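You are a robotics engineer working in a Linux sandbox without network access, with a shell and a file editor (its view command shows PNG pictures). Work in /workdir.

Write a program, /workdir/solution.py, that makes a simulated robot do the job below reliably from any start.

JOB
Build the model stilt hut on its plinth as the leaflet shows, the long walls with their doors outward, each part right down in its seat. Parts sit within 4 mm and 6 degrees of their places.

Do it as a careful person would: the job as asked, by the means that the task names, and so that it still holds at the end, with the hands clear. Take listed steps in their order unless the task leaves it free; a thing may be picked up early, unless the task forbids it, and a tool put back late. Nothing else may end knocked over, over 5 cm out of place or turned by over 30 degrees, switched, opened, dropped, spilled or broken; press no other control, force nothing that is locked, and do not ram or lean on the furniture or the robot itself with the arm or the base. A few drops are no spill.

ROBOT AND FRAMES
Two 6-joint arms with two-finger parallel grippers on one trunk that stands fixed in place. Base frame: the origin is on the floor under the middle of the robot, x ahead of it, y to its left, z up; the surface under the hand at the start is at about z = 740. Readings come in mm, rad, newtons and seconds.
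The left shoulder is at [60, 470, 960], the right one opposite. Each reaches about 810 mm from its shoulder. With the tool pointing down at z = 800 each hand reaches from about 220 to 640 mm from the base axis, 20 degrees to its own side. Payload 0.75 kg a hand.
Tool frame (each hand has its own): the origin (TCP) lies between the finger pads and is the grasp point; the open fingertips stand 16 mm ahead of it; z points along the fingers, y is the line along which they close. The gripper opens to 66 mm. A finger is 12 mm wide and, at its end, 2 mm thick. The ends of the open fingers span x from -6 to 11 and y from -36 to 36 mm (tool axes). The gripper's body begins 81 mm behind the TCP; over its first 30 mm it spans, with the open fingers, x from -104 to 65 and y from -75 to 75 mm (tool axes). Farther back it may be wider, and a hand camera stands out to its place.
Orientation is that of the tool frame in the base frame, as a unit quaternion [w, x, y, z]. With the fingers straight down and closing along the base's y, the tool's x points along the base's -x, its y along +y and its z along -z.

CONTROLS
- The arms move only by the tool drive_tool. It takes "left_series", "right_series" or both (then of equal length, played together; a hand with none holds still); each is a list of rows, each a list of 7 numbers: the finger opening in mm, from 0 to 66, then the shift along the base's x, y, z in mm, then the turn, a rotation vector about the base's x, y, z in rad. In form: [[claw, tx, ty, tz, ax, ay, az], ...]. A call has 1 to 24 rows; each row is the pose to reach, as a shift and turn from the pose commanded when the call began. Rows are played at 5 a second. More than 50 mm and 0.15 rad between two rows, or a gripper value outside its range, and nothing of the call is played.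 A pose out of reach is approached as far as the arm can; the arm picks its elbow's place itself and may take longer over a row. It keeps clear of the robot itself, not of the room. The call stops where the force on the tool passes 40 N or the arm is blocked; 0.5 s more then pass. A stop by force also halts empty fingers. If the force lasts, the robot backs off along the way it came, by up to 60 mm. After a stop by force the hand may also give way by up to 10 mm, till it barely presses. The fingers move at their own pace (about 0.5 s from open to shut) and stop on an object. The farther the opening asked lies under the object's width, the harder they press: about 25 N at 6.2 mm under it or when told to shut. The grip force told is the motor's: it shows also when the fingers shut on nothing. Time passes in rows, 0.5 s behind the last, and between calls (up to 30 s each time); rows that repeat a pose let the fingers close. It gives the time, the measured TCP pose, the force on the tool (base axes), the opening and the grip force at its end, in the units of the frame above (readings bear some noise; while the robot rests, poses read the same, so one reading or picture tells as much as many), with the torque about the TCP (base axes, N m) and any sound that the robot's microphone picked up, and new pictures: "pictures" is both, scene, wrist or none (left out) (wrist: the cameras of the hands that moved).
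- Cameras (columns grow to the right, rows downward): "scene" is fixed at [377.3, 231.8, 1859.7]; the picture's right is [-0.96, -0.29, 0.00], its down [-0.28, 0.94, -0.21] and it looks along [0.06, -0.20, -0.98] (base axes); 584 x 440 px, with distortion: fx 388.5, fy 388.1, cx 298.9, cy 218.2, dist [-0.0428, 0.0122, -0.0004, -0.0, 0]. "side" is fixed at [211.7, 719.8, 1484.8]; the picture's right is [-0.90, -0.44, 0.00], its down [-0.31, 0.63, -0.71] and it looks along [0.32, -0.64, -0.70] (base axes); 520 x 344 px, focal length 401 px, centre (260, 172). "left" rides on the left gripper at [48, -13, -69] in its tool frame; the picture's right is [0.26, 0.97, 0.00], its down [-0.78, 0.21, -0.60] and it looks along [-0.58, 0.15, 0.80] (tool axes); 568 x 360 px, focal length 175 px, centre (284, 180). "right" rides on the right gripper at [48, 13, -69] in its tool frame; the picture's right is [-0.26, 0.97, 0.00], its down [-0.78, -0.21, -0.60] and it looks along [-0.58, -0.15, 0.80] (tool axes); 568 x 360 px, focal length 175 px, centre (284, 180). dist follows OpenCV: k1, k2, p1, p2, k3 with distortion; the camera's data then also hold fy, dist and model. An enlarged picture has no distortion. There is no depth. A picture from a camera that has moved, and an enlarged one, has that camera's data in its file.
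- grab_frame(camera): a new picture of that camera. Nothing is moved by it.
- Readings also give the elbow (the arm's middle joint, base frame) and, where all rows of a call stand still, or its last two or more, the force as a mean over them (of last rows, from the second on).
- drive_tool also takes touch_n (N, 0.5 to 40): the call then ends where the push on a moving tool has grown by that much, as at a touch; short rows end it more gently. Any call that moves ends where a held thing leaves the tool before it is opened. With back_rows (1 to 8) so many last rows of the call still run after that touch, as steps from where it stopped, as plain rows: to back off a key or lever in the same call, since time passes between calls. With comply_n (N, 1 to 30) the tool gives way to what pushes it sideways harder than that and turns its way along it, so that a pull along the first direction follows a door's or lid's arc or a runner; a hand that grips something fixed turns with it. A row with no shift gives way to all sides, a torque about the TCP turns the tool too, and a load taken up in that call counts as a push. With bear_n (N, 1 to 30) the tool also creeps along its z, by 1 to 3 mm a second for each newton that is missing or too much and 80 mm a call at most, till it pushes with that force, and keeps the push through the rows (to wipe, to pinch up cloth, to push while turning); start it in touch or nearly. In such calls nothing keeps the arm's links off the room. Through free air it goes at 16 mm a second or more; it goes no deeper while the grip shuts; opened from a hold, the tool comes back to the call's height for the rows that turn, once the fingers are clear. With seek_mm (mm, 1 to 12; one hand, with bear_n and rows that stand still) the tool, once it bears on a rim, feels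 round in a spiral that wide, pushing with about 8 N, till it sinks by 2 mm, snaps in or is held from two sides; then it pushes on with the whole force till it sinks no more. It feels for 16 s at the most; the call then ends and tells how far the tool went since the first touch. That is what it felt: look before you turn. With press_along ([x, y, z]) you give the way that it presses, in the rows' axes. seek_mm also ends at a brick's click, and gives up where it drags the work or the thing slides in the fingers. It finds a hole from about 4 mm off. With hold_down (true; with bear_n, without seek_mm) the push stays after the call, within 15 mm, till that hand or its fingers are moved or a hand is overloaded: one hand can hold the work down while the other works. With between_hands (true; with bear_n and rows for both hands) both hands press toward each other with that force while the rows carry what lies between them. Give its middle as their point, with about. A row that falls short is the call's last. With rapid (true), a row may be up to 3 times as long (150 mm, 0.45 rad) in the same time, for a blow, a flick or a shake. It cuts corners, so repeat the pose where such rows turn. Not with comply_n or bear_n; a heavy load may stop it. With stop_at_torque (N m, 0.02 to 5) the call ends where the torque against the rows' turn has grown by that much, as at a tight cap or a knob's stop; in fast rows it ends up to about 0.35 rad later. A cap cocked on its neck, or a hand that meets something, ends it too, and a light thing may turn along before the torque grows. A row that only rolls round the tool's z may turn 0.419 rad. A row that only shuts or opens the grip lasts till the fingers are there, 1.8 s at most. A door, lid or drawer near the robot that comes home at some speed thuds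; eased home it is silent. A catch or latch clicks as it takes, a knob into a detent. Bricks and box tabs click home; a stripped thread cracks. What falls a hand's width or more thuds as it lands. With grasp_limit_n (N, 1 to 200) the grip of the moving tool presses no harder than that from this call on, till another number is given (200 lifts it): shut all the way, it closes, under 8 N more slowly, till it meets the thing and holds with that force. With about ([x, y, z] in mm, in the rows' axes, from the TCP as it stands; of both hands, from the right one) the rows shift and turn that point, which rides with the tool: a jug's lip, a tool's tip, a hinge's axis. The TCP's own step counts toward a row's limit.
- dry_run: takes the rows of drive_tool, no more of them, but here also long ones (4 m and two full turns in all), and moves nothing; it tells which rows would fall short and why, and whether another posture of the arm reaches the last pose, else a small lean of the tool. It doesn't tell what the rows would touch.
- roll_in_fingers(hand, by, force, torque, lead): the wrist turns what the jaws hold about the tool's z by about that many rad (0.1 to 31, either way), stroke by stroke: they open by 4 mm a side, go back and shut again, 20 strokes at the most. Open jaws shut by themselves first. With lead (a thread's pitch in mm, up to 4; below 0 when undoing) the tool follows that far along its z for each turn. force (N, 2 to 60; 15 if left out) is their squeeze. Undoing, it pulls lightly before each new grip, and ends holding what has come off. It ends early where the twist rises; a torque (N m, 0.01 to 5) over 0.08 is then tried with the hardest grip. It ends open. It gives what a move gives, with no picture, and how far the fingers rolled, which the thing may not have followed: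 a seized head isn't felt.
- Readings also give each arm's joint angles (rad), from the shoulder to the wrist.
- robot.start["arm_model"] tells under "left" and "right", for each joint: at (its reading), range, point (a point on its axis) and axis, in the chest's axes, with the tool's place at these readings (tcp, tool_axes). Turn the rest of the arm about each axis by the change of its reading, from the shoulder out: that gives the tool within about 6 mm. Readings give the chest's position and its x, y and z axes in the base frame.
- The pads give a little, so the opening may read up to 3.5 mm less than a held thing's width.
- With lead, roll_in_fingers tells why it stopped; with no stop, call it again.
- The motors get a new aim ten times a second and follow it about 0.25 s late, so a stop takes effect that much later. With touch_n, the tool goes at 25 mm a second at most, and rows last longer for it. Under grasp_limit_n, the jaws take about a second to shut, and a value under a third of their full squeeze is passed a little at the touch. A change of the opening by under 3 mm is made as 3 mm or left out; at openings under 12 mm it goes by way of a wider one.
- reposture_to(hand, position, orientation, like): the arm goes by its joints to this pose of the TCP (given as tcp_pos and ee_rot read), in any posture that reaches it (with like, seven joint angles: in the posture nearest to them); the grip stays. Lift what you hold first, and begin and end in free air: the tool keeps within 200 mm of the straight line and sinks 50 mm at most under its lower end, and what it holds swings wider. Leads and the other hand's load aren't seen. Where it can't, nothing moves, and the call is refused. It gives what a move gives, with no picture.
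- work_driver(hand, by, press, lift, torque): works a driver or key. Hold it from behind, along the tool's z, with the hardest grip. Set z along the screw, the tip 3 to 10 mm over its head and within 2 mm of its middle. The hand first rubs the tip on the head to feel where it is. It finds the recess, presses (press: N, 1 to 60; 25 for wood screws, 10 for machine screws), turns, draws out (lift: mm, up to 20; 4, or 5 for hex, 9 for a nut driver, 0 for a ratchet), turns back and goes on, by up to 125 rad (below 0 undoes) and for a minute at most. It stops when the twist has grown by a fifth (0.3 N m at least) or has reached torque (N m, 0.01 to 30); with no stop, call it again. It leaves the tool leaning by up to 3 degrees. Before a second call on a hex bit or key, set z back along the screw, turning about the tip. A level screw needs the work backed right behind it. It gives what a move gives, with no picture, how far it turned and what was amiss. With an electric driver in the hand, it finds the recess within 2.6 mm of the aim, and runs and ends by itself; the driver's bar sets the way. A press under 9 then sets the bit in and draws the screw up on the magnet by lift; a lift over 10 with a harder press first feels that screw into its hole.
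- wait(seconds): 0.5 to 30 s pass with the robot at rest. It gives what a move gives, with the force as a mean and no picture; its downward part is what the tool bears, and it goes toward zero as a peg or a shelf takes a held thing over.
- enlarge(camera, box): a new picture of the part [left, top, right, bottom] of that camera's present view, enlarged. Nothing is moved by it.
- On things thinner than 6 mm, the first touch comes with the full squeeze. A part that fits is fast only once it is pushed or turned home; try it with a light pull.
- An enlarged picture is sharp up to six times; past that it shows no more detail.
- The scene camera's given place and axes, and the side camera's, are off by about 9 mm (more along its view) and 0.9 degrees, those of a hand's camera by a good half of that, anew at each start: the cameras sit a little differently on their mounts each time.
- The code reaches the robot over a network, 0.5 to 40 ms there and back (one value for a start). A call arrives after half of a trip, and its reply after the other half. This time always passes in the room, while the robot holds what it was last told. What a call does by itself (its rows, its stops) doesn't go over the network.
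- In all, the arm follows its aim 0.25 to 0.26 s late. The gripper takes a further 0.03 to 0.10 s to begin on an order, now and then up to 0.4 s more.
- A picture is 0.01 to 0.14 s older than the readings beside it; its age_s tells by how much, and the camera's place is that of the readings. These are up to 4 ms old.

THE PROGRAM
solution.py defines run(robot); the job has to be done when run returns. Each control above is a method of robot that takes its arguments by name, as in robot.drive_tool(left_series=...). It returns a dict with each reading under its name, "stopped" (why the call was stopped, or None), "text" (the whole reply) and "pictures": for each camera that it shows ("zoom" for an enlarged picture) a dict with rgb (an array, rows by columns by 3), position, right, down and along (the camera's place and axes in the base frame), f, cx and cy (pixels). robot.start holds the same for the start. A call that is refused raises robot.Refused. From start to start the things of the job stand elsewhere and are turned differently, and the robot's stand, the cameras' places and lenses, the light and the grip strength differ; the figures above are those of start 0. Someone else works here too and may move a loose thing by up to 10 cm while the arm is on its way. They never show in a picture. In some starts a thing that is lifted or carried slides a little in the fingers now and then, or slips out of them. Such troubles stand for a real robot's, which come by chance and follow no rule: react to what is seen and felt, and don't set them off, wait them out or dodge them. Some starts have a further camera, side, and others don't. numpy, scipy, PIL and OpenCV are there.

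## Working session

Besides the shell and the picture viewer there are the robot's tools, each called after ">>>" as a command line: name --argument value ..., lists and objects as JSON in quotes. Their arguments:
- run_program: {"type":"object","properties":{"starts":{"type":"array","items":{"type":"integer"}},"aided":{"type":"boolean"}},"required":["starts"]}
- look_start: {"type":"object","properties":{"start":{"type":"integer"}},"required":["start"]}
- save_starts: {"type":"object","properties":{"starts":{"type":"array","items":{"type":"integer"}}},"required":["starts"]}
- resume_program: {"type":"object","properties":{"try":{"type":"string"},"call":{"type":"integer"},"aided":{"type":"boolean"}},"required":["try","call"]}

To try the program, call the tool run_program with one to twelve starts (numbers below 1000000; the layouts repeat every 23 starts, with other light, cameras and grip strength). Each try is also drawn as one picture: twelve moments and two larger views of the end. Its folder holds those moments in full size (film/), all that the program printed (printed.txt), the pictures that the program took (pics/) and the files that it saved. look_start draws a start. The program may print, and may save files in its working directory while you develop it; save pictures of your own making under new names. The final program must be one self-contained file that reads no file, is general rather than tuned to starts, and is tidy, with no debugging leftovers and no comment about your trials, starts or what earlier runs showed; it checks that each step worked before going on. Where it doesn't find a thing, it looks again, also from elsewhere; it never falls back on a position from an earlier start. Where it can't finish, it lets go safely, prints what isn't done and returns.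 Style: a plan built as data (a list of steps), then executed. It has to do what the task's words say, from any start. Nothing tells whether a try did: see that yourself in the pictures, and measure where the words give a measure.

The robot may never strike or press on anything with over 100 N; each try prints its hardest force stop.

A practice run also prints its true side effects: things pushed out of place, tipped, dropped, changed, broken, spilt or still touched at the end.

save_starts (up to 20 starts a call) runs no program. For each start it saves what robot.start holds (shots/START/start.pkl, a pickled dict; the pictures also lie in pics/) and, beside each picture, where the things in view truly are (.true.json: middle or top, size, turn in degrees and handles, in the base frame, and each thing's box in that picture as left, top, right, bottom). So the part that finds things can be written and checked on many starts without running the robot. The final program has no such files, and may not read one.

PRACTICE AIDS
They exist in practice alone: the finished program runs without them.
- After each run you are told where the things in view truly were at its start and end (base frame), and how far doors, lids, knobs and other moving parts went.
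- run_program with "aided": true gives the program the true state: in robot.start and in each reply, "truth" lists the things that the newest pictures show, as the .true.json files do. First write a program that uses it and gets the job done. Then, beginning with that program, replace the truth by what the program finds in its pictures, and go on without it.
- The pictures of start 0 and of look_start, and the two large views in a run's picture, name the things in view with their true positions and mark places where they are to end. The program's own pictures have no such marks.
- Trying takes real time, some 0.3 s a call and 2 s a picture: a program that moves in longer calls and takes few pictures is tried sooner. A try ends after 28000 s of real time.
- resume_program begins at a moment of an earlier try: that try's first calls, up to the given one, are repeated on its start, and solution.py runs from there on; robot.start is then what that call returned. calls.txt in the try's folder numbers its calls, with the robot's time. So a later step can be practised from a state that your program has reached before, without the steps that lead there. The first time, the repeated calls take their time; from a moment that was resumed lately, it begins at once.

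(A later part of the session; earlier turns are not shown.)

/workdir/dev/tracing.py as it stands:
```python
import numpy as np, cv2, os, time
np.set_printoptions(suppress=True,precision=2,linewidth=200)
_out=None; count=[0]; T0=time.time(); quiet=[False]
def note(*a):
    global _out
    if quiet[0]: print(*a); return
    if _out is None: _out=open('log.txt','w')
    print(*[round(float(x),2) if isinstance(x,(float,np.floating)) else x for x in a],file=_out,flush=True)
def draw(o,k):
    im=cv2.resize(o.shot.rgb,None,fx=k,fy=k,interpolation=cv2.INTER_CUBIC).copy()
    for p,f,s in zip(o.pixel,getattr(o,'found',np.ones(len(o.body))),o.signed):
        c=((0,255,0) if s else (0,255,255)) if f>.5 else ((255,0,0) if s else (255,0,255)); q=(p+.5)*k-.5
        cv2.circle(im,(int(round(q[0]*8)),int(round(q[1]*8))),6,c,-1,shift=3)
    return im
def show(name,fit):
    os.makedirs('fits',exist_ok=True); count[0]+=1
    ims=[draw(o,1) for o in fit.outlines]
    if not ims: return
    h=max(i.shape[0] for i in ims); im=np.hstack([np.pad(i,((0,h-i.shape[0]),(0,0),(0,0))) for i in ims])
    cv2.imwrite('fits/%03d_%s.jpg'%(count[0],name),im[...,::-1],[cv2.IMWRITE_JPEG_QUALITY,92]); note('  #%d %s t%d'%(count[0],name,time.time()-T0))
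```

```bash
cd /workdir && cat dev/m5_find.py dev/m6_arm.py
```

```text
from m3_kit import *
from m4_vision import *
# ---------------------------------------------------------------- finding things in a picture


def camera_pose(picture):
    axes = np.array([picture["right"], picture["down"], picture["along"]]).T
    return pose(picture["position"], Rotation.from_matrix(axes).as_matrix())


def stitch(whole, tiles):
    """One large picture from enlarged parts of a view, all as bright as the whole view."""
    f = max(tile["f"] for tile in tiles)
    spans = [(np.array([[0, 0], t["rgb"].shape[1::-1]]) - (t["cx"], t["cy"])) * f / t["f"] for t in tiles]
    low, high = np.floor(np.min(spans, (0, 1))), np.ceil(np.max(spans, (0, 1)))
    size = tuple(int(n) for n in high - low)

    def lay(picture, layer):
        scale = f / picture["f"]
        shift = -low - 0.5 - scale * (np.array([picture["cx"], picture["cy"]]) - 0.5)
        return cv2.warpAffine(layer, np.c_[scale * np.eye(2), shift], size, flags=cv2.INTER_CUBIC)

    guide = lay(whole, whole["rgb"])
    rgb, best = guide.copy(), np.zeros(size[::-1], np.uint8)
    for tile in tiles:
        rows, columns = np.indices(tile["rgb"].shape[:2])
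        depth = np.minimum(np.minimum(rows, rows[::-1]), np.minimum(columns, columns[:, ::-1]))
        laid, inner = lay(tile, tile["rgb"]), lay(tile, np.clip(depth - 2, 0, 255).astype(np.uint8))
        fair = (inner > 0) & (guide[..., 1] > 40)
        gain = np.median(guide[fair][::7] / (laid[fair][::7] + 0.5), axis=0) if fair.any() else 1.0
        rgb[inner > best] = np.clip(laid[inner > best] * gain, 0, 255)
        best = np.maximum(best, inner)
    return dict(rgb=rgb, f=f, cx=-low[0], cy=-low[1])


def tint_of(colour):
    """Redness, blueness and brightness, as logarithms."""
    log = np.log(np.asarray(colour, np.float32) + DARK_LEVEL)
    return np.stack([log[..., 0] - log[..., 1], log[..., 2] - log[..., 1], log[..., 1]], -1)


class Tints:
    """How much each pixel of a shot looks like each material, from -1 to 1, judged against the table's colour."""

    def __init__(self, shot, distance):
        self.shot, self.maps = shot, {}
        self.step = max(1, round(1.6 * shot.f / distance))
        tint = tint_of(cv2.resize(shot.rgb, None, fx=1 / self.step, fy=1 / self.step, interpolation=cv2.INTER_AREA))
        spots = shot.project([(x, y, TABLE_Z) for x in range(320, 800, 10) for y in range(-520, 520, 10)])
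        cells = self.cells(spots[shot.holds(spots, 4)], tint.shape)
        v, u = np.indices(tint.shape[:2], np.float32) / tint.shape[1] - 0.4
        terms = np.stack([np.ones_like(u), u, v, u * u, u * v, v * v], -1)
        samples, at, trend = tint[cells], terms[cells], np.zeros((6, 3))
        greyish = (abs(samples[:, :2] - tint_of(PALETTE[0])[:2]).max(1) < 0.13) & (samples[:, 2] > 4.3)
        level = np.median(samples[greyish], axis=0) if greyish.any() else tint_of(PALETTE[0])
        for width in (0.05, 0.035, 0.025, 0.02):
            weight = np.exp(-0.5 * np.square((samples - level - at @ trend) / (width, width, 4 * width)).sum(1))[:, None]
            trend = np.linalg.solve(at.T @ (weight * at) + 0.1 * np.eye(6), at.T @ (weight * (samples - level)))
        self.tint = tint - level - terms @ trend.astype(np.float32)
        self.unlike_table = self.misfit(0, 0.025, 0.6, 0.05)
        self.open = np.ones(tint.shape[:2], np.float32)
        self.maps[MATERIALS.index("white")] = self.whiteness()

    def cells(self, pixels, shape):
        cells = np.rint((pixels + 0.5) / self.step - 0.5).astype(int)
        return np.clip(cells[..., 1], 0, shape[0] - 1), np.clip(cells[..., 0], 0, shape[1] - 1)

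    def misfit(self, material, width, shade, shine):
        own = tint_of(PALETTE[material]) - tint_of(PALETTE[0])
        gap = self.tint - own
        width = width + 0.2 * norm(own[:2])
        too_far = np.maximum(0, np.maximum(gap[..., 2] - shine, -gap[..., 2] - shade))
        return (gap[..., 0] ** 2 + gap[..., 1] ** 2) / width ** 2 + (too_far / 0.06) ** 2

    def whiteness(self):
        """White is brighter than the table or, in the shade, warmer than the table's shadows."""
        red, blue, bright = self.tint.transpose(2, 0, 1)
        apart = (red - blue + np.where(bright > 0, 0.6, 0.14) * bright - 0.04) / 0.035
        plain = np.minimum((0.3 - (red - blue) - 0.3 * np.maximum(bright, 0)) / 0.05, (0.12 - abs(red + blue + 0.02)) / 0.04)
        return np.clip(np.minimum(np.maximum(apart, -0.6), np.minimum(plain, (bright + 0.9) / 0.2)), -1, 1)

    def likeness(self, material):
        if material not in self.maps:
            misfit = self.misfit(material, 0.05, 0.75, 0.2 if PALETTE[material, 1] > 100 else 0.4)
            self.maps[material] = np.clip(np.minimum(1.2 - misfit / 4, (self.unlike_table - misfit - 1) / 3), -1, 1)
        return self.maps[material]

    def cover(self, bodies):
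        """Leaves out the pixels that these bodies account for."""
        self.open[:] = 1
        for body in bodies:
            view = inverse(self.shot.frame.world) @ body.world
            for solid in body.shape.solids:
                corners = apply(view, solid.corners)
                if corners[:, 2].min() > 5:
                    cells = np.rint((self.shot.pixels(corners) + 0.5) / self.step - 0.5).astype(np.int32)
                    cv2.fillConvexPoly(self.open, cv2.convexHull(cells), 0)

    def read(self, materials, pixels):
        """Likeness at pixels (tries x points x 2) to the material of each point; 0 where nothing can be told."""
        rows, columns = self.cells(pixels, self.tint.shape)
        out = np.zeros(rows.shape, np.float32)
        for material in np.unique(materials):
            some = materials == material
            out[:, some] = self.likeness(material)[rows[:, some], columns[:, some]]
        return out * self.open[rows, columns] * self.shot.holds(pixels)

    def table_pose(self):
        """The pose of the table top, from the near side of the largest patch of its colour."""
        bare = cv2.morphologyEx((self.unlike_table < 3).astype(np.uint8), cv2.MORPH_OPEN, np.ones((3, 3)))
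        _, labels, stats, _ = cv2.connectedComponentsWithStats(bare, connectivity=4)
        rows, columns = np.nonzero(labels == 1 + stats[1:, cv2.CC_STAT_AREA].argmax())
        points = self.shot.on_level((np.c_[columns, rows] + 0.5) * self.step - 0.5, TABLE_Z)
        yaw = (cv2.minAreaRect(points[:, :2].astype(np.float32))[2] * DEG + math.pi / 4) % (math.pi / 2) - math.pi / 4
        low, high = np.percentile(points @ rot_z(yaw), (0.1, 99.9), axis=0)
        return upright(0, 0, TABLE_Z, yaw) @ pose((low[0] + SHAPES["table"].high[0], (low[1] + high[1]) / 2, 0))


class Stamp:
    """The pixels that a body covers in a shot and those just round it, with their materials."""

    def __init__(self, shot, body, others=(), count=500):
        self.anchor = shot.project(apply(body.world, body.shape.core))
        corners = shot.project(apply(body.world, body.shape.corners))
        low, high = corners.min(0), corners.max(0)
        pitch = math.sqrt(cv2.contourArea(cv2.convexHull(corners.astype(np.float32))) / count * 2.5) + 1e-3
        pitch = max(pitch, (high - low).max() / 60)
        grid = np.stack(np.meshgrid(*(np.arange(a - 2.2 * pitch, b + 2.2 * pitch, pitch) for a, b in zip(low, high))), -1)
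        pixels = grid.reshape(-1, 2)
        alone = Hits(shot, [body], pixels)
        hits = Hits(shot, [body] + [o for o in others if o is not body], pixels) if others else alone
        inside = (hits.body == 0) & (shot.holds(pixels) if others else True)
        self.in_view = inside.sum() / ((alone.body == 0).sum() + 1e-9)
        self.materials = hits.material[inside]
        counts = np.bincount(self.materials, minlength=1)
        self.main, self.weights = counts.argmax(), 1 / np.sqrt(counts[self.materials] + 0.1 * counts.max())
        round_it = cv2.dilate(inside.reshape(grid.shape[:2]).astype(np.uint8), np.ones((3, 3))).ravel() > 0
        self.inner, self.outer = pixels[inside] - self.anchor, pixels[round_it & (hits.material <= 0)] - self.anchor

    def scores(self, tints, anchors):
        """How well the colours fit with the body's middle at these pixels."""
        inner = tints.read(self.materials, anchors[:, None] + self.inner)
        outer = tints.read(np.full(len(self.outer), self.main), anchors[:, None] + self.outer)
        return inner @ self.weights / (self.weights.sum() + 1e-9) - np.maximum(outer, 0).sum(1) / (len(self.outer) + 1e-9)


def likely_poses(tints, kind, rests, spots, count):
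    """The poses whose colours fit best, of a thing in any of these resting poses with its middle over any of these spots."""
    shot, shape, found = tints.shot, SHAPES[kind], []
    promise = cv2.dilate(cv2.blur(tints.likeness(shape.solids[0].material) * tints.open, (3, 3)), np.ones((11, 11)))
    for rest in rests:
        middle = apply(rest, shape.core)
        points = np.c_[spots, np.full(len(spots), middle[2])]
        anchors = shot.project(points)
        hopeful = (promise[tints.cells(anchors, promise.shape)] > 0.4) & shot.holds(anchors)
        points, anchors = points[hopeful], anchors[hopeful]
        blocks = np.unique(points[:, :2] // 130, axis=0, return_inverse=True)[1].ravel()
        turns = int(np.clip(2 * math.pi * norm(np.ptp(apply(rest, shape.corners), axis=0)[:2]) / 16, 16, 48)) // 4 * 4
        needed = turns // 2 if kind in TWOFOLD and rest[2, 2] > 0.99 else turns
        for block, turn in itertools.product(np.unique(blocks), range(needed)):
            rows = np.flatnonzero(blocks == block)
            centred = upright(0, 0, 0, 2 * math.pi * turn / turns) @ shifted(rest, -middle)
            stamp = Stamp(shot, Body(kind, shape, shifted(centred, points[rows].mean(0))), count=250)
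            scores = stamp.scores(tints, anchors[rows])
            found += [(scores[i], shifted(centred, points[rows[i]])) for i in np.argsort(-scores)[:12] if scores[i] > 0.1]
    found.sort(key=lambda item: -item[0])
    kept = []
    for score, place in found:
        rivals = [other for other in kept if norm(apply(other, shape.core) - apply(place, shape.core)) < 0.4 * shape.radius]
        if len(rivals) < 4 and all(norm(other[:3, :3] - place[:3, :3]) > 0.7 for other in rivals):
            kept.append(place)
            if len(kept) == count:
                break
    return kept
from m5_find import *
# ---------------------------------------------------------------- one arm

UPPER_ARM, FOREARM, HAND_LENGTH = np.array([59.4, 0, 300]), 300.1, 199.9
LOWEST = np.array([-3.05, -1.815, 0.46, -3.05, -1.83, -3.05])
HIGHEST = np.array([3.05, 1.22, 3.1, 3.05, 2.2, 3.05])
WIDEST = 66.0
STIFFNESS = np.array([80.0, 80, 80, 10, 10, 10])


def finger_shape(side):
    mirrored = lambda outline, z: [(x, side * y, z) for x, y in outline]
    tip = mirrored(rectangle(-2.6, 7.3, 0.2, 1.75), 16)
    root = [(-16.1, 3.8), (15.9, 2.0), (15.5, 19.2), (-13.3, 19.2)]
    behind = [mirrored(rectangle(-18, 18, 0, 22), -22), mirrored(rectangle(-26, 26, 0, 42), -81)]
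    return Shape([Solid([tip, mirrored(root, -24)], "black", round_=True), Solid(behind, "black", drawn=False)])


class Kinematics:
    """Joint angles to tool poses and back, in the frame of the shoulder."""

    def __init__(self, side):
        self.sign = -side

    def links(self, q):
        s = self.sign
        upper = rot_z(s * q[0]) @ rot_y(q[1])
        fore = upper @ rot_y(q[2])
        wrist = fore @ rot_z(s * q[3])
        tool = wrist @ rot_y(q[4]) @ rot_z(s * q[5])
        elbow = upper @ UPPER_ARM
        centre = elbow + FOREARM * fore[:, 2]
        axes = np.array([s * UP, upper[:, 1], upper[:, 1], s * fore[:, 2], wrist[:, 1], s * tool[:, 2]])
        return pose(centre + HAND_LENGTH * tool[:, 2], tool), axes, np.array([0 * UP, 0 * UP, elbow, centre, centre, centre])

    def forward(self, q):
        return self.links(q)[0]

    def jacobian(self, q):
        tool, axes, pivots = self.links(q)
        return np.vstack([np.cross(axes, tool[:3, 3] - pivots).T, axes.T])

    def backward(self, tools):
        """Joint angles for tool poses (... x 4 x 4); out of reach, the elbow's lies under its range."""
        centre = tools[..., :3, 3] - HAND_LENGTH * tools[..., :3, 2]
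        upper, crook = norm(UPPER_ARM), math.atan2(UPPER_ARM[0], UPPER_ARM[2])
        cosine = (np.square(centre).sum(-1) - upper ** 2 - FOREARM ** 2) / (2 * upper * FOREARM)
        bend = np.arccos(np.clip(cosine, -1, 1))
        swing = np.arctan2(centre[..., 1], centre[..., 0])
        lift = (np.arctan2(np.hypot(centre[..., 0], centre[..., 1]), centre[..., 2])
                - np.arctan2(FOREARM * np.sin(bend), upper + FOREARM * np.cos(bend)) - crook)
        c, s, pitch = np.cos(swing), np.sin(swing), lift + bend + crook
        fore = np.stack([np.stack([c * np.cos(pitch), s * np.cos(pitch), -np.sin(pitch)], -1), np.stack([-s, c, 0 * c], -1),
                         np.stack([c * np.sin(pitch), s * np.sin(pitch), np.cos(pitch)], -1)], -2)
        w = fore @ tools[..., :3, :3]
        return np.stack([self.sign * swing, lift, bend + crook, self.sign * np.arctan2(w[..., 1, 2], w[..., 0, 2]),
                         np.arccos(np.clip(w[..., 2, 2], -1, 1)), self.sign * np.arctan2(w[..., 2, 1], -w[..., 2, 0])], -1)


class Calibration:
    """The true joint zeros, shoulder pose and camera mount, fitted to where the hand camera saw itself."""

    SPREAD = np.r_[[0.008] * 3, [0.03] * 3, 14, 14, 1.5, 0.005, 0.005, 0.009, [5.0] * 3, [0.007] * 3]

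    def __init__(self, kinematics, shoulder, mount):
        self.kinematics, self.given_shoulder, self.given_mount = kinematics, shoulder, mount
        self.sightings, self.covariance = [], np.diag(self.SPREAD ** 2)
        self.adopt(np.zeros(18))

    def adopt(self, errors):
        self.errors, self.zero = errors, errors[:6]
        self.shoulder, self.mount = self.given_shoulder @ nudge(errors[6:12]), self.given_mount @ nudge(errors[12:])

    def tool(self, q):
        return self.shoulder @ self.kinematics.forward(q + self.zero)

    def joints(self, tools):
        return self.kinematics.backward(inverse(self.shoulder) @ tools) - self.zero

    def camera(self, q):
        """The camera's pose and how its twist depends on the errors; for q None, its pose on the tool."""
        if q is None:
            return self.mount, np.eye(18)[12:]
        tool, axes, pivots = self.kinematics.links(q + self.zero)
        camera = tool @ self.mount
        turning = lambda axes, pivots: np.c_[np.cross(axes, camera[:3, 3] - pivots) @ camera[:3, :3], axes @ camera[:3, :3]]
        slope = np.vstack([turning(axes, pivots), np.c_[camera[:3, :3], np.zeros((3, 3))], turning(np.eye(3), 0), np.eye(6)])
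        return self.shoulder @ camera, slope.T

    def doubt(self, q):
        slope = self.camera(q)[1]
        return slope @ self.covariance @ slope.T

    def learn(self, q, seen, covariance):
        self.sightings = self.sightings[:8] + self.sightings[8:][-40:] + [(q, seen, np.linalg.inv(covariance))]
        for rounds in range(3):
            information = np.diag(self.SPREAD ** -2.0)
            pull = -information @ self.errors
            for q, seen, weight in self.sightings:
                camera, slope = self.camera(q)
                miss = twist_between(camera, seen)
                weight = weight / (1 + miss @ weight @ miss / 20 * (rounds > 0))
                information, pull = information + slope.T @ weight @ slope, pull + slope.T @ weight @ miss
            self.covariance = np.linalg.inv(information)
            self.adopt(self.errors + self.covariance @ pull)


class Slack:
    """How far each joint's command has to lead it, either way, before it moves: a middle and a half width."""

    JERK = np.array([0.0015, 0.0025, 0.003, 0.0025, 0.003, 0.003])

    def __init__(self):
        self.state = np.array([[0, 0.003], [-0.015, 0.012], [-0.005, 0.007], [0, 0.004], [-0.002, 0.004], [0, 0.004]])
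        self.covariance = np.array([np.diag([0.006 ** 2, 0.005 ** 2])] * 6)

    def lead(self, ways):
        return self.state[:, 0] + ways * np.maximum(self.state[:, 1], 0)

    def loosen(self, travel):
        self.covariance += np.diag([0.0005 ** 2 + (0.006 * travel) ** 2, 0.0002 ** 2 + (0.002 * travel) ** 2])

    def learn(self, ways, lag, moved):
        """Takes in by how much the joints lagged behind their commands at the end of a move."""
        for j in np.flatnonzero(ways):
            row, went = np.array([1.0, ways[j]]), moved[j] * ways[j] > 0.001
            miss = lag[j] - row @ self.state[j]
            if went or miss * ways[j] > 0:
                gain = self.covariance[j] @ row / (row @ self.covariance[j] @ row + self.JERK[j] ** 2)
                self.state[j] += gain * miss
                self.covariance[j] -= went * np.outer(gain, row @ self.covariance[j])


class Arm:
    def __init__(self, robot, name):
        self.robot, self.name, self.side = robot, name, 1 if name == "left" else -1
        self.kinematics, self.slack = Kinematics(self.side), Slack()
        self.shoulder = pose((60, 470 * self.side, 960))
        self.command, self.opening = self.read_pose(robot.start), WIDEST
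        mount = inverse(self.command) @ camera_pose(robot.start["pictures"][name])
        self.truth = Calibration(self.kinematics, self.shoulder, mount)
        self.hand = Frame(np.eye(4))
        self.camera = Frame(mount, self.hand)
        self.fingers = [Body("finger", finger_shape(s), np.eye(4), self.hand) for s in BOTH]
        self.read(robot.start)

    def read_pose(self, reply):
        w, x, y, z = reply[self.name + "_ee_rot"]
        return pose(reply[self.name + "_tcp_pos"], Rotation.from_quat([x, y, z, w]).as_matrix())

    def read(self, reply):
        """Takes the joint angles from a reply, refined by the finer reading of the tool's place."""
        q = np.delete(reply[self.name + "_joint angles"], 2)
        miss = gap_between(self.shoulder @ self.kinematics.forward(q), self.read_pose(reply))
        weight = 1 / np.array([0.1] * 3 + [0.0013] * 3)
        slope = self.kinematics.jacobian(q) * weight[:, None]
        self.q = q + np.linalg.solve(slope.T @ slope + np.eye(6) / 0.0007 ** 2, slope.T @ (miss * weight))
        self.width, self.reply = reply[self.name + "_grip_width"], reply
        self.update()

    def update(self):
        self.hand.local, self.camera.local = self.truth.tool(self.q), self.truth.mount
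        for side, finger in zip(BOTH, self.fingers):
            finger.local = pose((0, side * self.width / 2, 0))

    def send(self, commands, **options):
        """Plays joint commands as rows, with more rows between those that lie too far apart."""
        tools, last = [], self.kinematics.backward(inverse(self.shoulder) @ self.command)
        for q in commands:
            gap = gap_between(self.kinematics.forward(last), self.kinematics.forward(q))
            count = math.ceil(max(norm(gap[:3]) / 44, norm(gap[3:]) / 0.13, 0.1))
            tools += [self.shoulder @ self.kinematics.forward(step) for step in np.linspace(last, q, count + 1)[1:]]
            last = q
        while tools:
            batch, tools = tools[:24], tools[24:]
            rows = [[float(self.opening), *map(float, gap_between(self.command, tool))] for tool in batch]
            reply = self.robot.drive_tool(**{self.name + "_series": rows}, **options)
            self.read(reply)
            self.command = batch[-1]
            if reply["stopped"]:
                self.command = self.read_pose(reply)
                return reply["stopped"]
        return None

    def follow(self, path, learn=True, hold=0):
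        """Moves through joint angles, each joint's command leading it by its slack."""
        start, at, commands = self.q, self.q, []
        ways = np.zeros(6)
        lead = self.kinematics.backward(inverse(self.shoulder) @ self.command) - self.q
        for q in path:
            moving = abs(q - at) > 0.0007
            ways, at = np.where(moving, np.sign(q - at), ways), np.where(moving, q, at)
            commands.append(q + np.where(ways, self.slack.lead(ways), np.clip(lead, self.slack.lead(-0.8), self.slack.lead(0.8))))
        stopped = self.send(commands + [commands[-1]] * hold)
        self.slack.loosen(norm((self.q - start)[:5]))
        if learn and not stopped:
            self.slack.learn(ways, commands[-1] - self.q, self.q - start if len(path) < 9 else ways)
        return stopped

    def repost(self, q):
        """Goes to a posture by the robot's own means, after which the commanded pose is known exactly."""
        tool = self.shoulder @ self.kinematics.forward(q)
        x, y, z, w = Rotation.from_matrix(tool[:3, :3]).as_quat()
        self.read(self.robot.reposture_to(hand=self.name, position=tool[:3, 3].tolist(), orientation=[w, x, y, z],
                                          like=np.insert(q, 2, 0).tolist()))
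        self.command = tool
```

```bash
cd /workdir && cat dev/m7_site.py dev/m8_plan.py
```

```text
from m6_arm import *
from tracing import note, show  # dev
# ---------------------------------------------------------------- what stands where

STANDING = [upright(0, 0, TABLE_Z)]


def planar(body, shift, turn, rise=0.05, lean=0.05):
    """Covariance, in a body's own axes, of sliding and turning on a level surface."""
    axes = np.kron(np.eye(2), body.world[:3, :3])
    return axes.T @ spread(shift, turn, rise, lean) @ axes


def footprint(body):
    return cv2.convexHull(apply(body.world, body.shape.corners)[:, :2].astype(np.float32))


class Site:
    """The table and the things on it, as the cameras show them."""

    def __init__(self, robot):
        self.robot = robot
        self.scene = Frame(camera_pose(robot.start["pictures"]["scene"]))
        self.table = Body("table", SHAPES["table"], upright(570, 0, TABLE_Z))
        self.things = []

    def named(self, *kinds):
        return [thing for thing in self.things if thing.name in kinds]

    def enlarge(self, camera, middle, zoom):
        size = np.array(self.robot.start["pictures"][camera]["rgb"].shape[1::-1])
        part = np.rint(size / zoom).astype(int)
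        corner = np.clip(np.rint(middle - part / 2).astype(int), 0, size - part)
        return self.robot.enlarge(camera=camera, box=[*corner.tolist(), *(corner + part).tolist()])["pictures"]["zoom"]

    def overview(self):
        """A sharp picture of the whole table from the scene camera, and its tints."""
        whole = self.robot.grab_frame(camera="scene")["pictures"]["scene"]
        shot, distance = Shot(whole, self.scene), norm(self.scene.world[:3, 3] - self.table.world[:3, 3])
        zoom = float(np.clip(distance / shot.f, 2, 3.5))
        area = [(x, y, 0) for x in range(-340, 341, 20) for y in range(-700, 701, 20)]
        wanted = shot.project(apply(self.table.world, area + [(x, y, 260) for x in (200, 280) for y in range(-300, 301, 20)]))
        pitch = 0.9 * shot.size / zoom
        wanted = wanted[shot.holds(wanted)]
        cells = np.unique((wanted - wanted.min(0)) // pitch, axis=0)
        tiles = [self.enlarge("scene", wanted.min(0) + (cell + 0.5) * pitch, zoom) for cell in cells]
        shot = Shot(stitch(whole, tiles), self.scene)
        return shot, Tints(shot, distance)

    def spots(self, pitch):
        grid = [(x, y, 0) for x in range(-304, 305, pitch) for y in range(-604, 605, pitch)]
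        return apply(self.table.world, grid)[:, :2]

    def rate(self, tints, body, shift=4.0, turn=6.0):
        """Fits a body to the picture and tells how well its edges and colours agree, up to 2."""
        others = [thing for thing in self.things if thing is not body] + [self.table]
        fit = Fit([(tints.shot, [body])], {body: planar(body, shift, turn)}, others).search((3.0,), 300, 150).settle((6, 3))
        stamp = Stamp(tints.shot, body, others)
        return (fit.support(body)[0] + float(stamp.scores(tints, stamp.anchor[None])[0])) * min(1.0, 0.3 + stamp.in_view)

    def find(self, tints, kind, count, rests=STANDING, least=0.85):
        """Adds up to so many things of a kind that the picture shows and no known thing accounts for."""
        while count > 0:
            tints.cover(self.things)
            places = likely_poses(tints, kind, rests, self.spots(8 if kind == "plinth" else 4), 5 + 3 * count)
            taken = self.adopt(tints, [Body(kind, SHAPES[kind], place) for place in places], count, least)
            count = count - taken if taken else 0

    def adopt(self, tints, hopefuls, count, least, **freedom):
        rated = sorted(((self.rate(tints, body, **freedom), body) for body in hopefuls), key=lambda item: -item[0])
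        note(hopefuls and hopefuls[0].name, [(round(r, 2), *b.world[:2, 3].round().astype(int).tolist()) for r, b in rated[:count + 2]])  # dev
        taken = 0
        for rating, body in rated:
            if rating > max(least, 0.7 * rated[0][0]) and taken < count and not self.clashes(body):
                self.things.append(body)
                body.rating = rating  # dev
                taken += 1
        return taken

    def clashes(self, body):
        """Whether a body would stand where another one stands."""
        own = footprint(body)
        return any(cv2.intersectConvexConvex(own, footprint(other))[0] > 0.15 * cv2.contourArea(own)
                   for other in self.things if other is not body and not body.rides_on(other))

    def find_leaflet(self, shot):
        """Tries the stand all along the back of the table and keeps the place where its rim shows best."""
        leaflet = Body("leaflet", SHAPES["leaflet"], self.table.world @ upright(90, 0, 0))
        corners = leaflet.shape.solids[0].corners[[0, 3, 7, 4]]
        rim = np.concatenate([np.linspace(a, b, 40)[2:-2] for a, b in zip(corners, np.roll(corners, -1, 0))]).reshape(4, -1, 3)
        places = [self.table.world @ upright(x, y, 0, yaw * DEG)
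                  for x in range(20, 170, 5) for y in range(-250, 251, 6) for yaw in range(-6, 7, 2)]
        pixels = shot.project(np.einsum("nij,skj->nski", np.array(places), np.c_["-1", rim, np.ones((4, 36, 1))])[..., :3])
        across = unit(pixels[:, :, -1:] - pixels[:, :, :1])[..., ::-1] * (1, -1)
        slopes = [look_up(image, pixels.reshape(len(places), -1, 2)).reshape(-1, 4, 36, 3) for image in shot.slope(3.0)[:2]]
        change = np.linalg.norm(slopes[0] * across[..., :1] + slopes[1] * across[..., 1:], axis=-1)
        scores = np.sqrt((change / (change + 0.1)).mean(2) + 0.05).sum(1)
        results = []
        for i in np.argsort(-scores)[:12]:
            leaflet.local = places[i]
            fit = Fit([(shot, [leaflet])], {leaflet: planar(leaflet, 4, 1)}, self.things + [self.table]).settle((8, 4))
            results.append((fit.support(leaflet)[0] + scores[i], leaflet.local))
        note("leaflet", [(round(float(r), 2), *m[:2, 3].round().tolist()) for r, m in results[:5]])  # dev
        leaflet.local = max(results, key=lambda item: item[0])[1]
        self.things.append(leaflet)

    def level_camera(self, shot):
        """Corrects the scene camera's height and lean by the known sizes of the things, which all stand on the table."""
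        things = [thing for thing in self.things if thing.name != "leaflet"]
        free = {thing: planar(thing, 15, 2) for thing in things if thing.parent is None}
        free[self.scene] = planar(self.scene, 0.1, 0.01, 10, 0.7)
        Fit([(shot, things)], free, self.things + [self.table]).settle((6, 3, 3))

    def first_survey(self):
        shot, tints = self.overview()
        self.table.local = tints.table_pose()
        for kind in ("plinth", "rack"):
            self.find(tints, kind, 1)
        self.level_camera(shot)
        self.table.local = tints.table_pose()
        self.find_leaflet(shot)
        for rack in self.named("rack"):
            stilts = [Body("stilt", SHAPES["stilt"], pose((46 * i, 0, RACK_FLOOR)), rack) for i in range(-2, 3)]
            self.adopt(tints, stilts, KIT["stilt"], 0.7, shift=0.5, turn=0.1)
        for kind, count in KIT.items():
            if kind != "stilt":
                self.find(tints, kind, count)
        self.level_camera(shot)
        self.table.local = tints.table_pose()
        show("survey", Fit([(shot, self.things + [self.table])], {}).settle((3,)))  # dev

    def hand_shot(self, arm, target=None, zoom=1.0):
        """A picture from a hand's camera, enlarged round a point if one is given."""
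        if target is None:
            return Shot(self.robot.grab_frame(camera=arm.name)["pictures"][arm.name], arm.camera)
        middle = Shot(self.robot.start["pictures"][arm.name], arm.camera).project(target)
        return Shot(self.enlarge(arm.name, middle, zoom), arm.camera)

    def sight_fingers(self, arm):
        """Finds how the camera sits on the hand from the outline of the fingers."""
        shot = self.hand_shot(arm, apply(arm.hand.world, (0, 0, 0)), 2.0)
        free = {arm.camera: arm.truth.doubt(None) + spread(0.3, 0.1)}
        fit = Fit([(shot, arm.fingers)], free, [self.table]).search((12.0, 6.0, 3.0)).settle((8, 4, 3))
        support = fit.support(*arm.fingers)[0]
        show("fingers", fit)  # dev
        if support > 0.6:
            arm.truth.learn(None, *fit.evidence(arm.camera, spread(0.15, 0.1)))
        arm.update()
        return support > 0.6

    def sight_room(self, arm):
        """Finds where a hand truly is from the things that its camera sees."""
        shot, best = self.hand_shot(arm), (0.0, None)
        things, doubt = [thing for thing in self.things if thing.name != "leaflet"], arm.truth.doubt(arm.q) + spread(1, 0.3)
        given, random = arm.camera.world, np.random.default_rng(1)
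        for attempt in range(8):
            shot.frame = Frame(given @ nudge(random.multivariate_normal(np.zeros(6), doubt) * (attempt > 0)))
            fit = Fit([(shot, things)], {shot.frame: doubt}, self.things + arm.fingers + [self.table])
            support, count = fit.search((8.0, 5.0, 3.0)).settle((10, 4, 3)).support(*things)
            if support > best[0] and count > 60:
                best = support, fit.evidence(shot.frame, spread(0.4, 0.08))
            if best[0] > 0.68:
                break
        show("room", fit)  # dev
        note("room", attempt, round(best[0], 2), best[1] and twist_between(given, best[1][0]) * [1, 1, 1, 57, 57, 57])  # dev
        if best[0] > 0.55:
            arm.truth.learn(arm.q, *best[1])
        arm.update()
        return best[0] > 0.55
from m7_site import *
# ---------------------------------------------------------------- room for the hand

FINGER_RINGS = [(16, -2.6, 7.3, 0.2, 1.75), (-24, -16.1, 16.5, 0.2, 19.5), (-52, -27, 27, 0.2, 29), (-78, -25, 25, 0.2, 39)]
PLATFORM = Body("platform", Shape([box(-300, 195, -620, 620, 700, 838, "black", drawn=False)]), np.eye(4))


def skin(x0, x1, y0, y1, z0, z1, pitch):
    """Points all over a box."""
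    lines = [np.linspace(a, b, math.ceil(abs(b - a) / pitch) + 1) for a, b in ((x0, x1), (y0, y1), (z0, z1))]
    points = np.stack(np.meshgrid(*lines), -1).reshape(-1, 3)
    on_face = ((points == (x0, y0, z0)) | (points == (x1, y1, z1)))[:, :2 + (z0 != z1)]
    return points[on_face.any(1)]


def finger_points():
    rings, heights = np.array(FINGER_RINGS[::-1]), (16, 13, 9, 5, 0, -5, -11, -17, -24, -31, -38, -45, -52, -60, -69, -78)
    one = np.vstack([skin(*(np.interp(z, rings[:, 0], column) for column in rings.T[1:]), z, z, 6 - z / 12) for z in heights])
    return np.vstack([one, one * (1, -1, 1)])


def palm_points(side):
    boxes = [(-32, 28, -79, 79, -108, -78), (28, 64, -13 * side - 13, -13 * side + 13, -97, -70),
             (-112, -58, -27, 27, -139, -99), (-58, 22, -34, 34, -139, -108), (-34, 34, -38, 38, -235, -139)]
    return np.vstack([skin(*b, 16 if b[5] > -139 else 25) for b in boxes])


FINGER_POINTS, PALM_POINTS = finger_points(), {side: palm_points(side) for side in BOTH}


def placed(tools, points):
    return points @ tools[..., :3, :3].swapaxes(-1, -2) + tools[..., None, :3, 3]


def placed_fingers(tools, openings):
    apart = np.sign(FINGER_POINTS[:, 1:2]) * (np.reshape(openings, (-1, 1)) / 2 * tools[:, :3, 1])[:, None]
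    return placed(tools, FINGER_POINTS) + apart


class Relief:
    """The height of all that stands on the table, on a grid of millimetres."""

    def __init__(self, bodies, low=(100, -760), size=(880, 1520)):
        self.low, self.grown = np.array(low), {0: np.full(size, TABLE_Z, np.float32)}
        for body in bodies:
            world = body.world
            for solid in body.shape.solids:
                if not solid.paint:
                    self.raise_by(solid, world)

    def raise_by(self, solid, world):
        corners, height = apply(world, solid.corners)[:, :2] - self.low, self.grown[0]
        first, last = (np.clip(np.rint(c), 0, height.shape).astype(int) for c in (corners.min(0), corners.max(0) + 1))
        x, y = np.meshgrid(*(np.arange(a, b, dtype=np.float32) + c for a, b, c in zip(first, last, self.low)), indexing="ij")
        top, bottom = np.full(x.shape, np.inf), np.full(x.shape, -np.inf)
        for normal, offset in zip(solid.normals @ world[:3, :3].T, solid.offsets):
            level = (offset + normal @ world[:3, 3] - normal[0] * x - normal[1] * y) / math.copysign(max(abs(normal[2]), 1e-6), normal[2])
            top, bottom = (np.minimum(top, level), bottom) if math.copysign(1, normal[2]) > 0 else (top, np.maximum(bottom, level))
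        cells = height[first[0]:last[0], first[1]:last[1]]
        cells[top >= bottom] = np.maximum(cells, top)[top >= bottom]

    def heights(self, points, margin):
        """The greatest height within a margin round each point."""
        pitch = 1 if margin < 9 else 4
        if margin not in self.grown:
            cells = cv2.dilate(self.grown[0], np.ones((pitch, pitch)))[pitch // 2::pitch, pitch // 2::pitch]
            self.grown[margin] = cv2.dilate(cells, cv2.getStructuringElement(cv2.MORPH_ELLIPSE, (2 * (margin // pitch) + 1,) * 2))
        height = self.grown[margin]
        x, y = (np.clip(((points[..., i] - self.low[i] + 0.5) / pitch).astype(np.int32), 0, height.shape[i] - 1) for i in (0, 1))
        return height[x, y]

    def lift(self, points, margin, over):
        """By how much each cloud of points has to rise to keep a margin sideways and another one upward."""
        return (self.heights(points, margin) + over - points[..., 2]).max(-1)

    def hand_lift(self, arm, tools, openings, margin):
        return np.maximum(self.lift(placed_fingers(tools, openings), margin, 1.0),
                          self.lift(placed(tools, PALM_POINTS[arm.side]), 8 if margin < 4 else 12, 2 + margin))


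# ---------------------------------------------------------------- grasps

TILTS = np.array([0, 12, 23, 32, 40, 46, 51, 57]) * DEG
PAD = np.array([(2.35 + x - 0.06 * (16 - z), 0, z) for z in np.arange(-5, 16, 2.0) for x in np.arange(-11, 12, 2.0)
                if abs(x) < 5 + 0.28 * (16 - z)])
TIP = np.array([2.35, 0, 16])


def grip(axis, x, y, z, yaw=0.0):
    """A box of a part whose two faces across this axis take the finger pads."""
    low, high = np.array([(-r, r) if np.isscalar(r) else r for r in (x, y, z)], float).T
    return upright(0, 0, 0, yaw) @ pose((low + high) / 2), (high - low) / 2, axis


GRIPS = dict(
    stilt=[grip(1, 3.5, 6.95, (30, 66), i * 15 * DEG) for i in range(12)],
    flag=[grip(1, 3.5, 6.9, (26, 60), i * 15 * DEG) for i in range(12)],
    beam=[grip(0, 8.95, 45, (0, BEAM_TOP)), grip(2, 8.95, 22, (0, BEAM_TOP))],
    deck=[grip(1, 60, 28.15, (0, DECK_TOP))],
    wall=[grip(1, 29, 7.05, (0, WALL_TOP)), grip(2, 22, 7.05, (0, WALL_TOP))],
    end=[grip(axis, 6.95, 20.65, (0, 49)) for axis in range(3)],
    railing=[grip(0, 5.85, 45, (24.1, 31.8)), grip(2, 5.85, 45, (0, 31.8))],
    roof=[grip(1, 27.6, 6.8, (33.9, 44.4)), grip(0, 27.85, 14, (0, 29)), grip(2, 27.6, 6.8, (0, 44.4))],
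    boat=[grip(1, 20, 13, (0, 14.1)), grip(0, 13.8, 7.8, (14.1, 23.2)), grip(2, 13.8, 7.8, (0, 23.2))],
    stairs=[grip(0, 15, (-13, 30.2), (0, 29.6)), grip(0, 15, (4.5, 30.2), (20, 49.3))])


def poses_of(positions, rotation):
    poses = np.tile(pose((0, 0, 0), rotation), (len(positions), 1, 1))
    poses[:, :3, 3] = positions
    return poses


def clear_of_itself(kind, place, tools, widths):
    """Whether the fingers, just off its faces, can come down on a part and leave it upward."""
    middle = apply(place, SHAPES[kind].middle)
    relief = Relief([Body(kind, SHAPES[kind], place)], np.rint(middle[:2] - 120), (240, 240))
    return (relief.lift(placed_fingers(tools, widths + 2.4), 0, 0.5) < 0) & (relief.lift(placed(tools, PALM_POINTS[1]), 8, 4) < 0)


class Grasps:
    """The ways to take a part that rests in some pose: tool poses in the part's frame, with widths and costs."""

    def __init__(self, kind, rest):
        found = [g for centre, half, axis in GRIPS[kind] if abs((rest @ centre)[2, axis]) < 0.2
                 for g in self.on_faces(kind, rest, rest @ centre, half, axis)]
        tools, widths, costs = (np.concatenate(column) for column in zip(*found)) if found else (np.zeros((0, 4, 4)), *np.zeros((2, 0)))
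        keep = clear_of_itself(kind, rest, tools, widths)
        self.tools, self.widths, self.costs = inverse(rest) @ tools[keep], widths[keep], costs[keep]

    @staticmethod
    def on_faces(kind, rest, centre, half, axis):
        level = unit(np.cross(centre[:3, axis], UP))
        length, height = abs(level @ centre[:3, :3]) @ half, abs(centre[2, :3]) @ half
        bites = sorted({min(bite, 2 * height - 1.2) for bite in (9, 15, 24)})
        steps = np.linspace(-1, 1, 2 * int(length // 11) + 1) * (length - 7) * (length >= 11)
        for tilt, way in itertools.product(np.union1d(-TILTS, TILTS), BOTH):
            closing = way * centre[:3, axis]
            ahead = math.sin(tilt) * level + math.cos(tilt) * np.cross(centre[:3, axis], level)
            rotation = np.array([np.cross(closing, ahead), closing, ahead]).T
            lowest = (rotation @ TIP)[2] - 5 * abs(rotation[2, 0])
            spots = np.array([centre[:3, 3] + (step - rotation @ (2, 0, 8) @ level) * level + (height - bite - lowest) * UP
                              for step in steps for bite in bites])
            tools = poses_of(spots, rotation)
            pads = placed(tools, PAD)
            on = (abs(placed(inverse(centre), pads)) <= half + 1e-6).all(-1)
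            area = 4.0 * on.sum(1)
            touch = (pads * on[..., None]).sum(1) / (on.sum(1)[:, None] + 1e-9)
            lever = np.linalg.norm(touch - apply(rest, SHAPES[kind].core), axis=1)
            cost = 70 / (area + 1) + (lever / 40) ** 2
            yield tools[area > 30], np.full(len(tools), 2 * half[axis])[area > 30], cost[area > 30]

    def some(self, rows):
        other = copy.copy(self)
        other.tools, other.widths, other.costs = self.tools[rows], self.widths[rows], self.costs[rows]
        return other


def strain(arm, tools):
    """The cost of tool poses to an arm: infinite out of reach, high near the ends of the joints' ranges."""
    q = arm.truth.joints(tools) + arm.truth.zero
    room = np.minimum(q - LOWEST, HIGHEST - q)
    room[..., 4] = np.minimum(room[..., 4], q[..., 4] - 0.15)
    wrist = tools[..., :2, 3] - HAND_LENGTH * tools[..., :2, 2] - arm.shoulder[:2, 3]
    cost = 1.5 * np.exp(-np.maximum(room, 0) / 0.17).sum(-1) + 0.5 * (np.arccos(np.clip(-tools[..., 2, 2], -1, 1)) / (45 * DEG)) ** 2
    return np.where((room.min(-1) > 0.07) & (np.linalg.norm(wrist, axis=-1) > 170), cost, np.inf)


def raised(tools, heights):
    tools = tools.copy()
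    tools[..., 2, 3] += heights
    return tools


def rate_tools(arm, relief, tools, openings, rise, spare=0.0):
    """Costs of tool poses that the hand has to leave straight upward, and how far above each it may have to stay."""
    cost, lift = np.maximum(strain(arm, tools), strain(arm, raised(tools, rise))), np.zeros(len(tools))
    rows = np.flatnonzero(np.isfinite(cost))
    extra = np.full(len(tools), np.inf)
    for margin, penalty in ((2, 1.2), (4, 0.4), (7, 0.0)):
        needed = np.maximum(relief.hand_lift(arm, tools[rows], openings[rows], margin), 0)
        rows, needed = rows[needed <= spare], needed[needed <= spare]
        price = penalty + 0.5 * (needed > 0) + 1.5 * needed / max(spare, 1)
        better = price < extra[rows]
        extra[rows[better]], lift[rows[better]] = price[better], needed[better]
    return cost + extra, lift
```

```bash
cd /workdir && cat dev/tracing.py dev/dbg.py dev/t22.py dev/t26.py solution.py; ls dev runs v | head -150
```

```text
import numpy as np, cv2, os, time
np.set_printoptions(suppress=True,precision=2,linewidth=200)
_out=None; count=[0]; T0=time.time(); quiet=[False]
def note(*a):
    global _out
    if quiet[0]: print(*a); return
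    if _out is None: _out=open('log.txt','w')
    print(*[round(float(x),2) if isinstance(x,(float,np.floating)) else x for x in a],file=_out,flush=True)
def draw(o,k):
    im=cv2.resize(o.shot.rgb,None,fx=k,fy=k,interpolation=cv2.INTER_CUBIC).copy()
    for p,f,s in zip(o.pixel,getattr(o,'found',np.ones(len(o.body))),o.signed):
        c=((0,255,0) if s else (0,255,255)) if f>.5 else ((255,0,0) if s else (255,0,255)); q=(p+.5)*k-.5
        cv2.circle(im,(int(round(q[0]*8)),int(round(q[1]*8))),6,c,-1,shift=3)
    return im
def show(name,fit):
    os.makedirs('fits',exist_ok=True); count[0]+=1
    ims=[draw(o,1) for o in fit.outlines]
    if not ims: return
    h=max(i.shape[0] for i in ims); im=np.hstack([np.pad(i,((0,h-i.shape[0]),(0,0),(0,0))) for i in ims])
    cv2.imwrite('fits/%03d_%s.jpg'%(count[0],name),im[...,::-1],[cv2.IMWRITE_JPEG_QUALITY,92]); note('  #%d %s t%d'%(count[0],name,time.time()-T0))
import json,glob,pickle
from m4_vision import *
from PIL import Image
def load(f):
    d=json.load(open(f[:-4]+'.json')); d={k:(np.array(v) if isinstance(v,list) else v) for k,v in d.items()}
    d['rgb']=np.array(Image.open(f).convert('RGB')); return d
def campose(p):
    R=np.array([p['right'],p['down'],p['along']]).T
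    return pose(p['position'],Rotation.from_matrix(R).as_matrix())
def overlay(o,k=1,crop=False):
    im=cv2.resize(o.shot.rgb,None,fx=k,fy=k,interpolation=cv2.INTER_CUBIC).copy()
    fo=getattr(o,'found',np.ones(len(o.body)))
    for p,f,s in zip(o.pixel,fo,o.signed):
        c=((0,255,0) if s else (0,255,255)) if f>.5 else ((255,0,0) if s else (255,0,255))
        q=(p+.5)*k-.5
        cv2.circle(im,(int(round(q[0]*8)),int(round(q[1]*8))),8 if k>1 else 3,c,-1,shift=3)
    if crop:
        lo=np.maximum((o.pixel.min(0)-15)*k,0).astype(int); hi=((o.pixel.max(0)+15)*k).astype(int)
        im=im[lo[1]:hi[1],lo[0]:hi[0]]
    return im
def sheet(ims,out,width=1750):
    x=y=h=0; pos=[]
    for im in ims:
        if x+im.shape[1]>width and x: x=0;y+=h;h=0
        pos.append((x,y)); x+=im.shape[1]+2; h=max(h,im.shape[0]+2)
    W=np.zeros((y+h,max(p[0]+i.shape[1] for p,i in zip(pos,ims)),3),np.uint8)
    for (x,y),im in zip(pos,ims): W[y:y+im.shape[0],x:x+im.shape[1]]=im
    Image.fromarray(W).save(out)
"offline survey on all layouts"
import os; os.environ['OMP_NUM_THREADS']='1'; os.environ['OPENBLAS_NUM_THREADS']='1'
import sys; sys.path.insert(0,'/workdir/dev')
import tracing
from m7_site import *
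import m7_site
import pickle,glob,time,json,multiprocessing as mp
cv2.setNumThreads(1)
class R: pass
def load(n):
    d=pickle.load(open(glob.glob('runs/01[78]_start%d/over.pkl'%n)[0],'rb')); r=R(); r.start=d['start']; s=Site(r)
    shot=Shot(d['pic'],s.scene); s.overview=lambda:(shot,Tints(shot,norm(s.scene.world[:3,3]-s.table.world[:3,3])))
    return s,shot
def one(n):
    s,shot=load(n); log=[]; m7_site.note=lambda *a:log.append(a)
    m7_site.show=lambda name,fit:cv2.imwrite('v/sv%d.jpg'%n,tracing.draw(fit.outlines[0],1)[...,::-1])
    t=time.time(); s.first_survey(); t=time.time()-t
    miss={k:c-len(s.named(k)) for k,c in KIT.items() if c!=len(s.named(k))}
    pickle.dump((s.table.local,s.scene.local,[(b.name,b.world) for b in s.things]),open('v/lay%d.pkl'%n,'wb'))
    return '%d t%.0f miss %s low %s'%(n,t,miss,[(b.name,round(float(b.rating),2)) for b in s.things if getattr(b,'rating',2)<1.35])
if __name__=='__main__':
    ns=[int(a) for a in sys.argv[1:]] or range(23,46)
    with mp.Pool(2) as p:
        for r in p.imap(one,ns): print(r,flush=True)
"seat-side and pick-side feasibility on all layouts"
import sys; sys.path.insert(0,'/workdir/dev')
from t22 import *
from m8_plan import *
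print(len(FINGER_POINTS),len(PALM_POINTS[1]),len(PAD))
t=time.time(); G={k:Grasps(k,STANDING[0]) for k in KIT}; print({k:len(g.costs) for k,g in G.items()},time.time()-t)
TRUE=[(528,5,0),(474,-74,0),(572,59,0),(469,-38,0),(522,50,0),(531,44,0),(541,-27,0),(492,90,0),(542,-121,0),(577,-20,0),(546,-51,0),(507,-75,0),(540,-84,0),(548,-25,0),(478,-70,0),(485,-102,0),(419,25,0),(477,76,0),(458,73,0),(546,-133,0),(484,24,0),(577,30,0),(581,-11,0)]
def world(n):
    s,shot=load(n); tab,cam,th=pickle.load(open('v/lay%d.pkl'%n,'rb')); s.table.local=tab; s.things=[Body(k,SHAPES[k],m) for k,m in th]
    T=[t for t in json.load(open('shots/%d/pics/000_scene.true.json'%(n-23))) ] if 0 else None
    x,y,yaw=TRUE[n-23]; P=s.named('plinth')[0].world; D=upright(x,y,740,yaw_of(P))@inverse(P)
    for b in s.things+[s.table]: b.local=D@b.local
    return s,[Arm(s.robot,h) for h in('left','right')]
def one(n):
    s,arms=world(n); P=s.named('plinth')[0]; fixed=s.named('plinth','leaflet','rack'); out=''; t=time.time()
    for stage in leaflet_stages():
        for seat in sorted(stage,key=lambda e:-(P.world@e.place)[0,3]):
            R=Relief(fixed+[PLATFORM]); g=G[seat.kind]; best=[]
            for a in arms:
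                c=[]
                for v in seat.variants[:2 if seat.kind!='stilt' else 1]:
                    c.append(rate_tools(a,R,P.world@v@g.tools,np.minimum(66,g.widths+5),seat.depth+12,seat.depth-4.5 if seat.kind!='end' else 38)[0]+g.costs)
                best.append(np.min(c))
            out+=' %s%s'%(seat.kind[:2],'/'.join('%.0f'%b if b<99 else '-' for b in best)); fixed.append(Body(seat.kind,SHAPES[seat.kind],P.world@seat.place))
    return '%d (%d,%d,%d) t%.0f'%(n,*P.world[:2,3],yaw_of(P.world)/DEG,time.time()-t)+out
if __name__=='__main__':
    ns=[int(a) for a in sys.argv[1:]] or range(23,46)
    with mp.Pool(2) as p:
        for r in p.imap(one,ns): print(r,flush=True)
import sys; sys.path.insert(0,'/workdir/dev')
from m7_site import *
import pickle, kin0
def run(robot):
    arms=[Arm(robot,h) for h in('left','right')]; site=Site(robot)
    park=lambda a:a.truth.joints(kin0.tool([80,250*a.side,1080],-85*a.side,0))
    for a in arms: a.repost(park(a))
    shot,tints=site.overview()
    side=robot.grab_frame(camera='side')['pictures']['side'] if 'side' in robot.start['pictures'] else None
    pickle.dump(dict(pic=dict(rgb=shot.rgb,f=shot.f,cx=shot.centre[0]+.5,cy=shot.centre[1]+.5),start=robot.start,side=side),open('over.pkl','wb'))
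dev:
__pycache__
dbg.py
geo.py
kin0.py
m1_math.py
m2_solid.py
m3_kit.py
m4_vision.py
m5_find.py
m6_arm.py
m7_site.py
m8_plan.py
t1.py
t10.py
t11.py
t12.py
t13.py
t14.py
t15.py
t16.py
t17.py
t18.py
t19.py
t2.py
t20.py
t21.py
t22.py
t23.py
t24.py
t25.py
t26.py
t3.py
t4.py
t5.py
t6.py
t7.py
t8.py
t9.py
tracing.py

runs:
003_start0
004_start0
005_start0
006_start0
007_start12
007_start14
007_start16
007_start19
007_start2
007_start8
008_start16
009_start3
009_start5
010_start3
011_start3
012_start0
012_start4
013_start7
014_start7
015_start7
016_start7
017_start23
017_start24
017_start25
017_start26
017_start27
017_start28
017_start29
017_start30
017_start31
017_start32
017_start33
017_start34
018_start35
018_start36
018_start37
018_start38
018_start39
018_start40
018_start41
018_start42
018_start43
018_start44
018_start45

v:
a.png
a0.png
a3.png
b.png
bundle.pkl
bundle1.pkl
bundle2.pkl
c.png
cams.pkl
l1.txt
lay23.pkl
lay24.pkl
lay25.pkl
lay26.pkl
lay27.pkl
lay28.pkl
lay29.pkl
lay30.pkl
lay31.pkl
lay32.pkl
lay33.pkl
lay34.pkl
lay35.pkl
lay36.pkl
lay37.pkl
lay38.pkl
lay39.pkl
lay40.pkl
lay41.pkl
lay42.pkl
lay43.pkl
lay44.pkl
lay45.pkl
looks.pkl
sv23.jpg
sv24.jpg
sv25.jpg
sv26.jpg
sv27.jpg
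sv28.jpg
sv29.jpg
sv30.jpg
sv31.jpg
sv32.jpg
sv33.jpg
sv34.jpg
sv35.jpg
sv36.jpg
sv37.jpg
sv38.jpg
sv39.jpg
sv40.jpg
sv41.jpg
sv42.jpg
sv43.jpg
sv44.jpg
sv45.jpg
```

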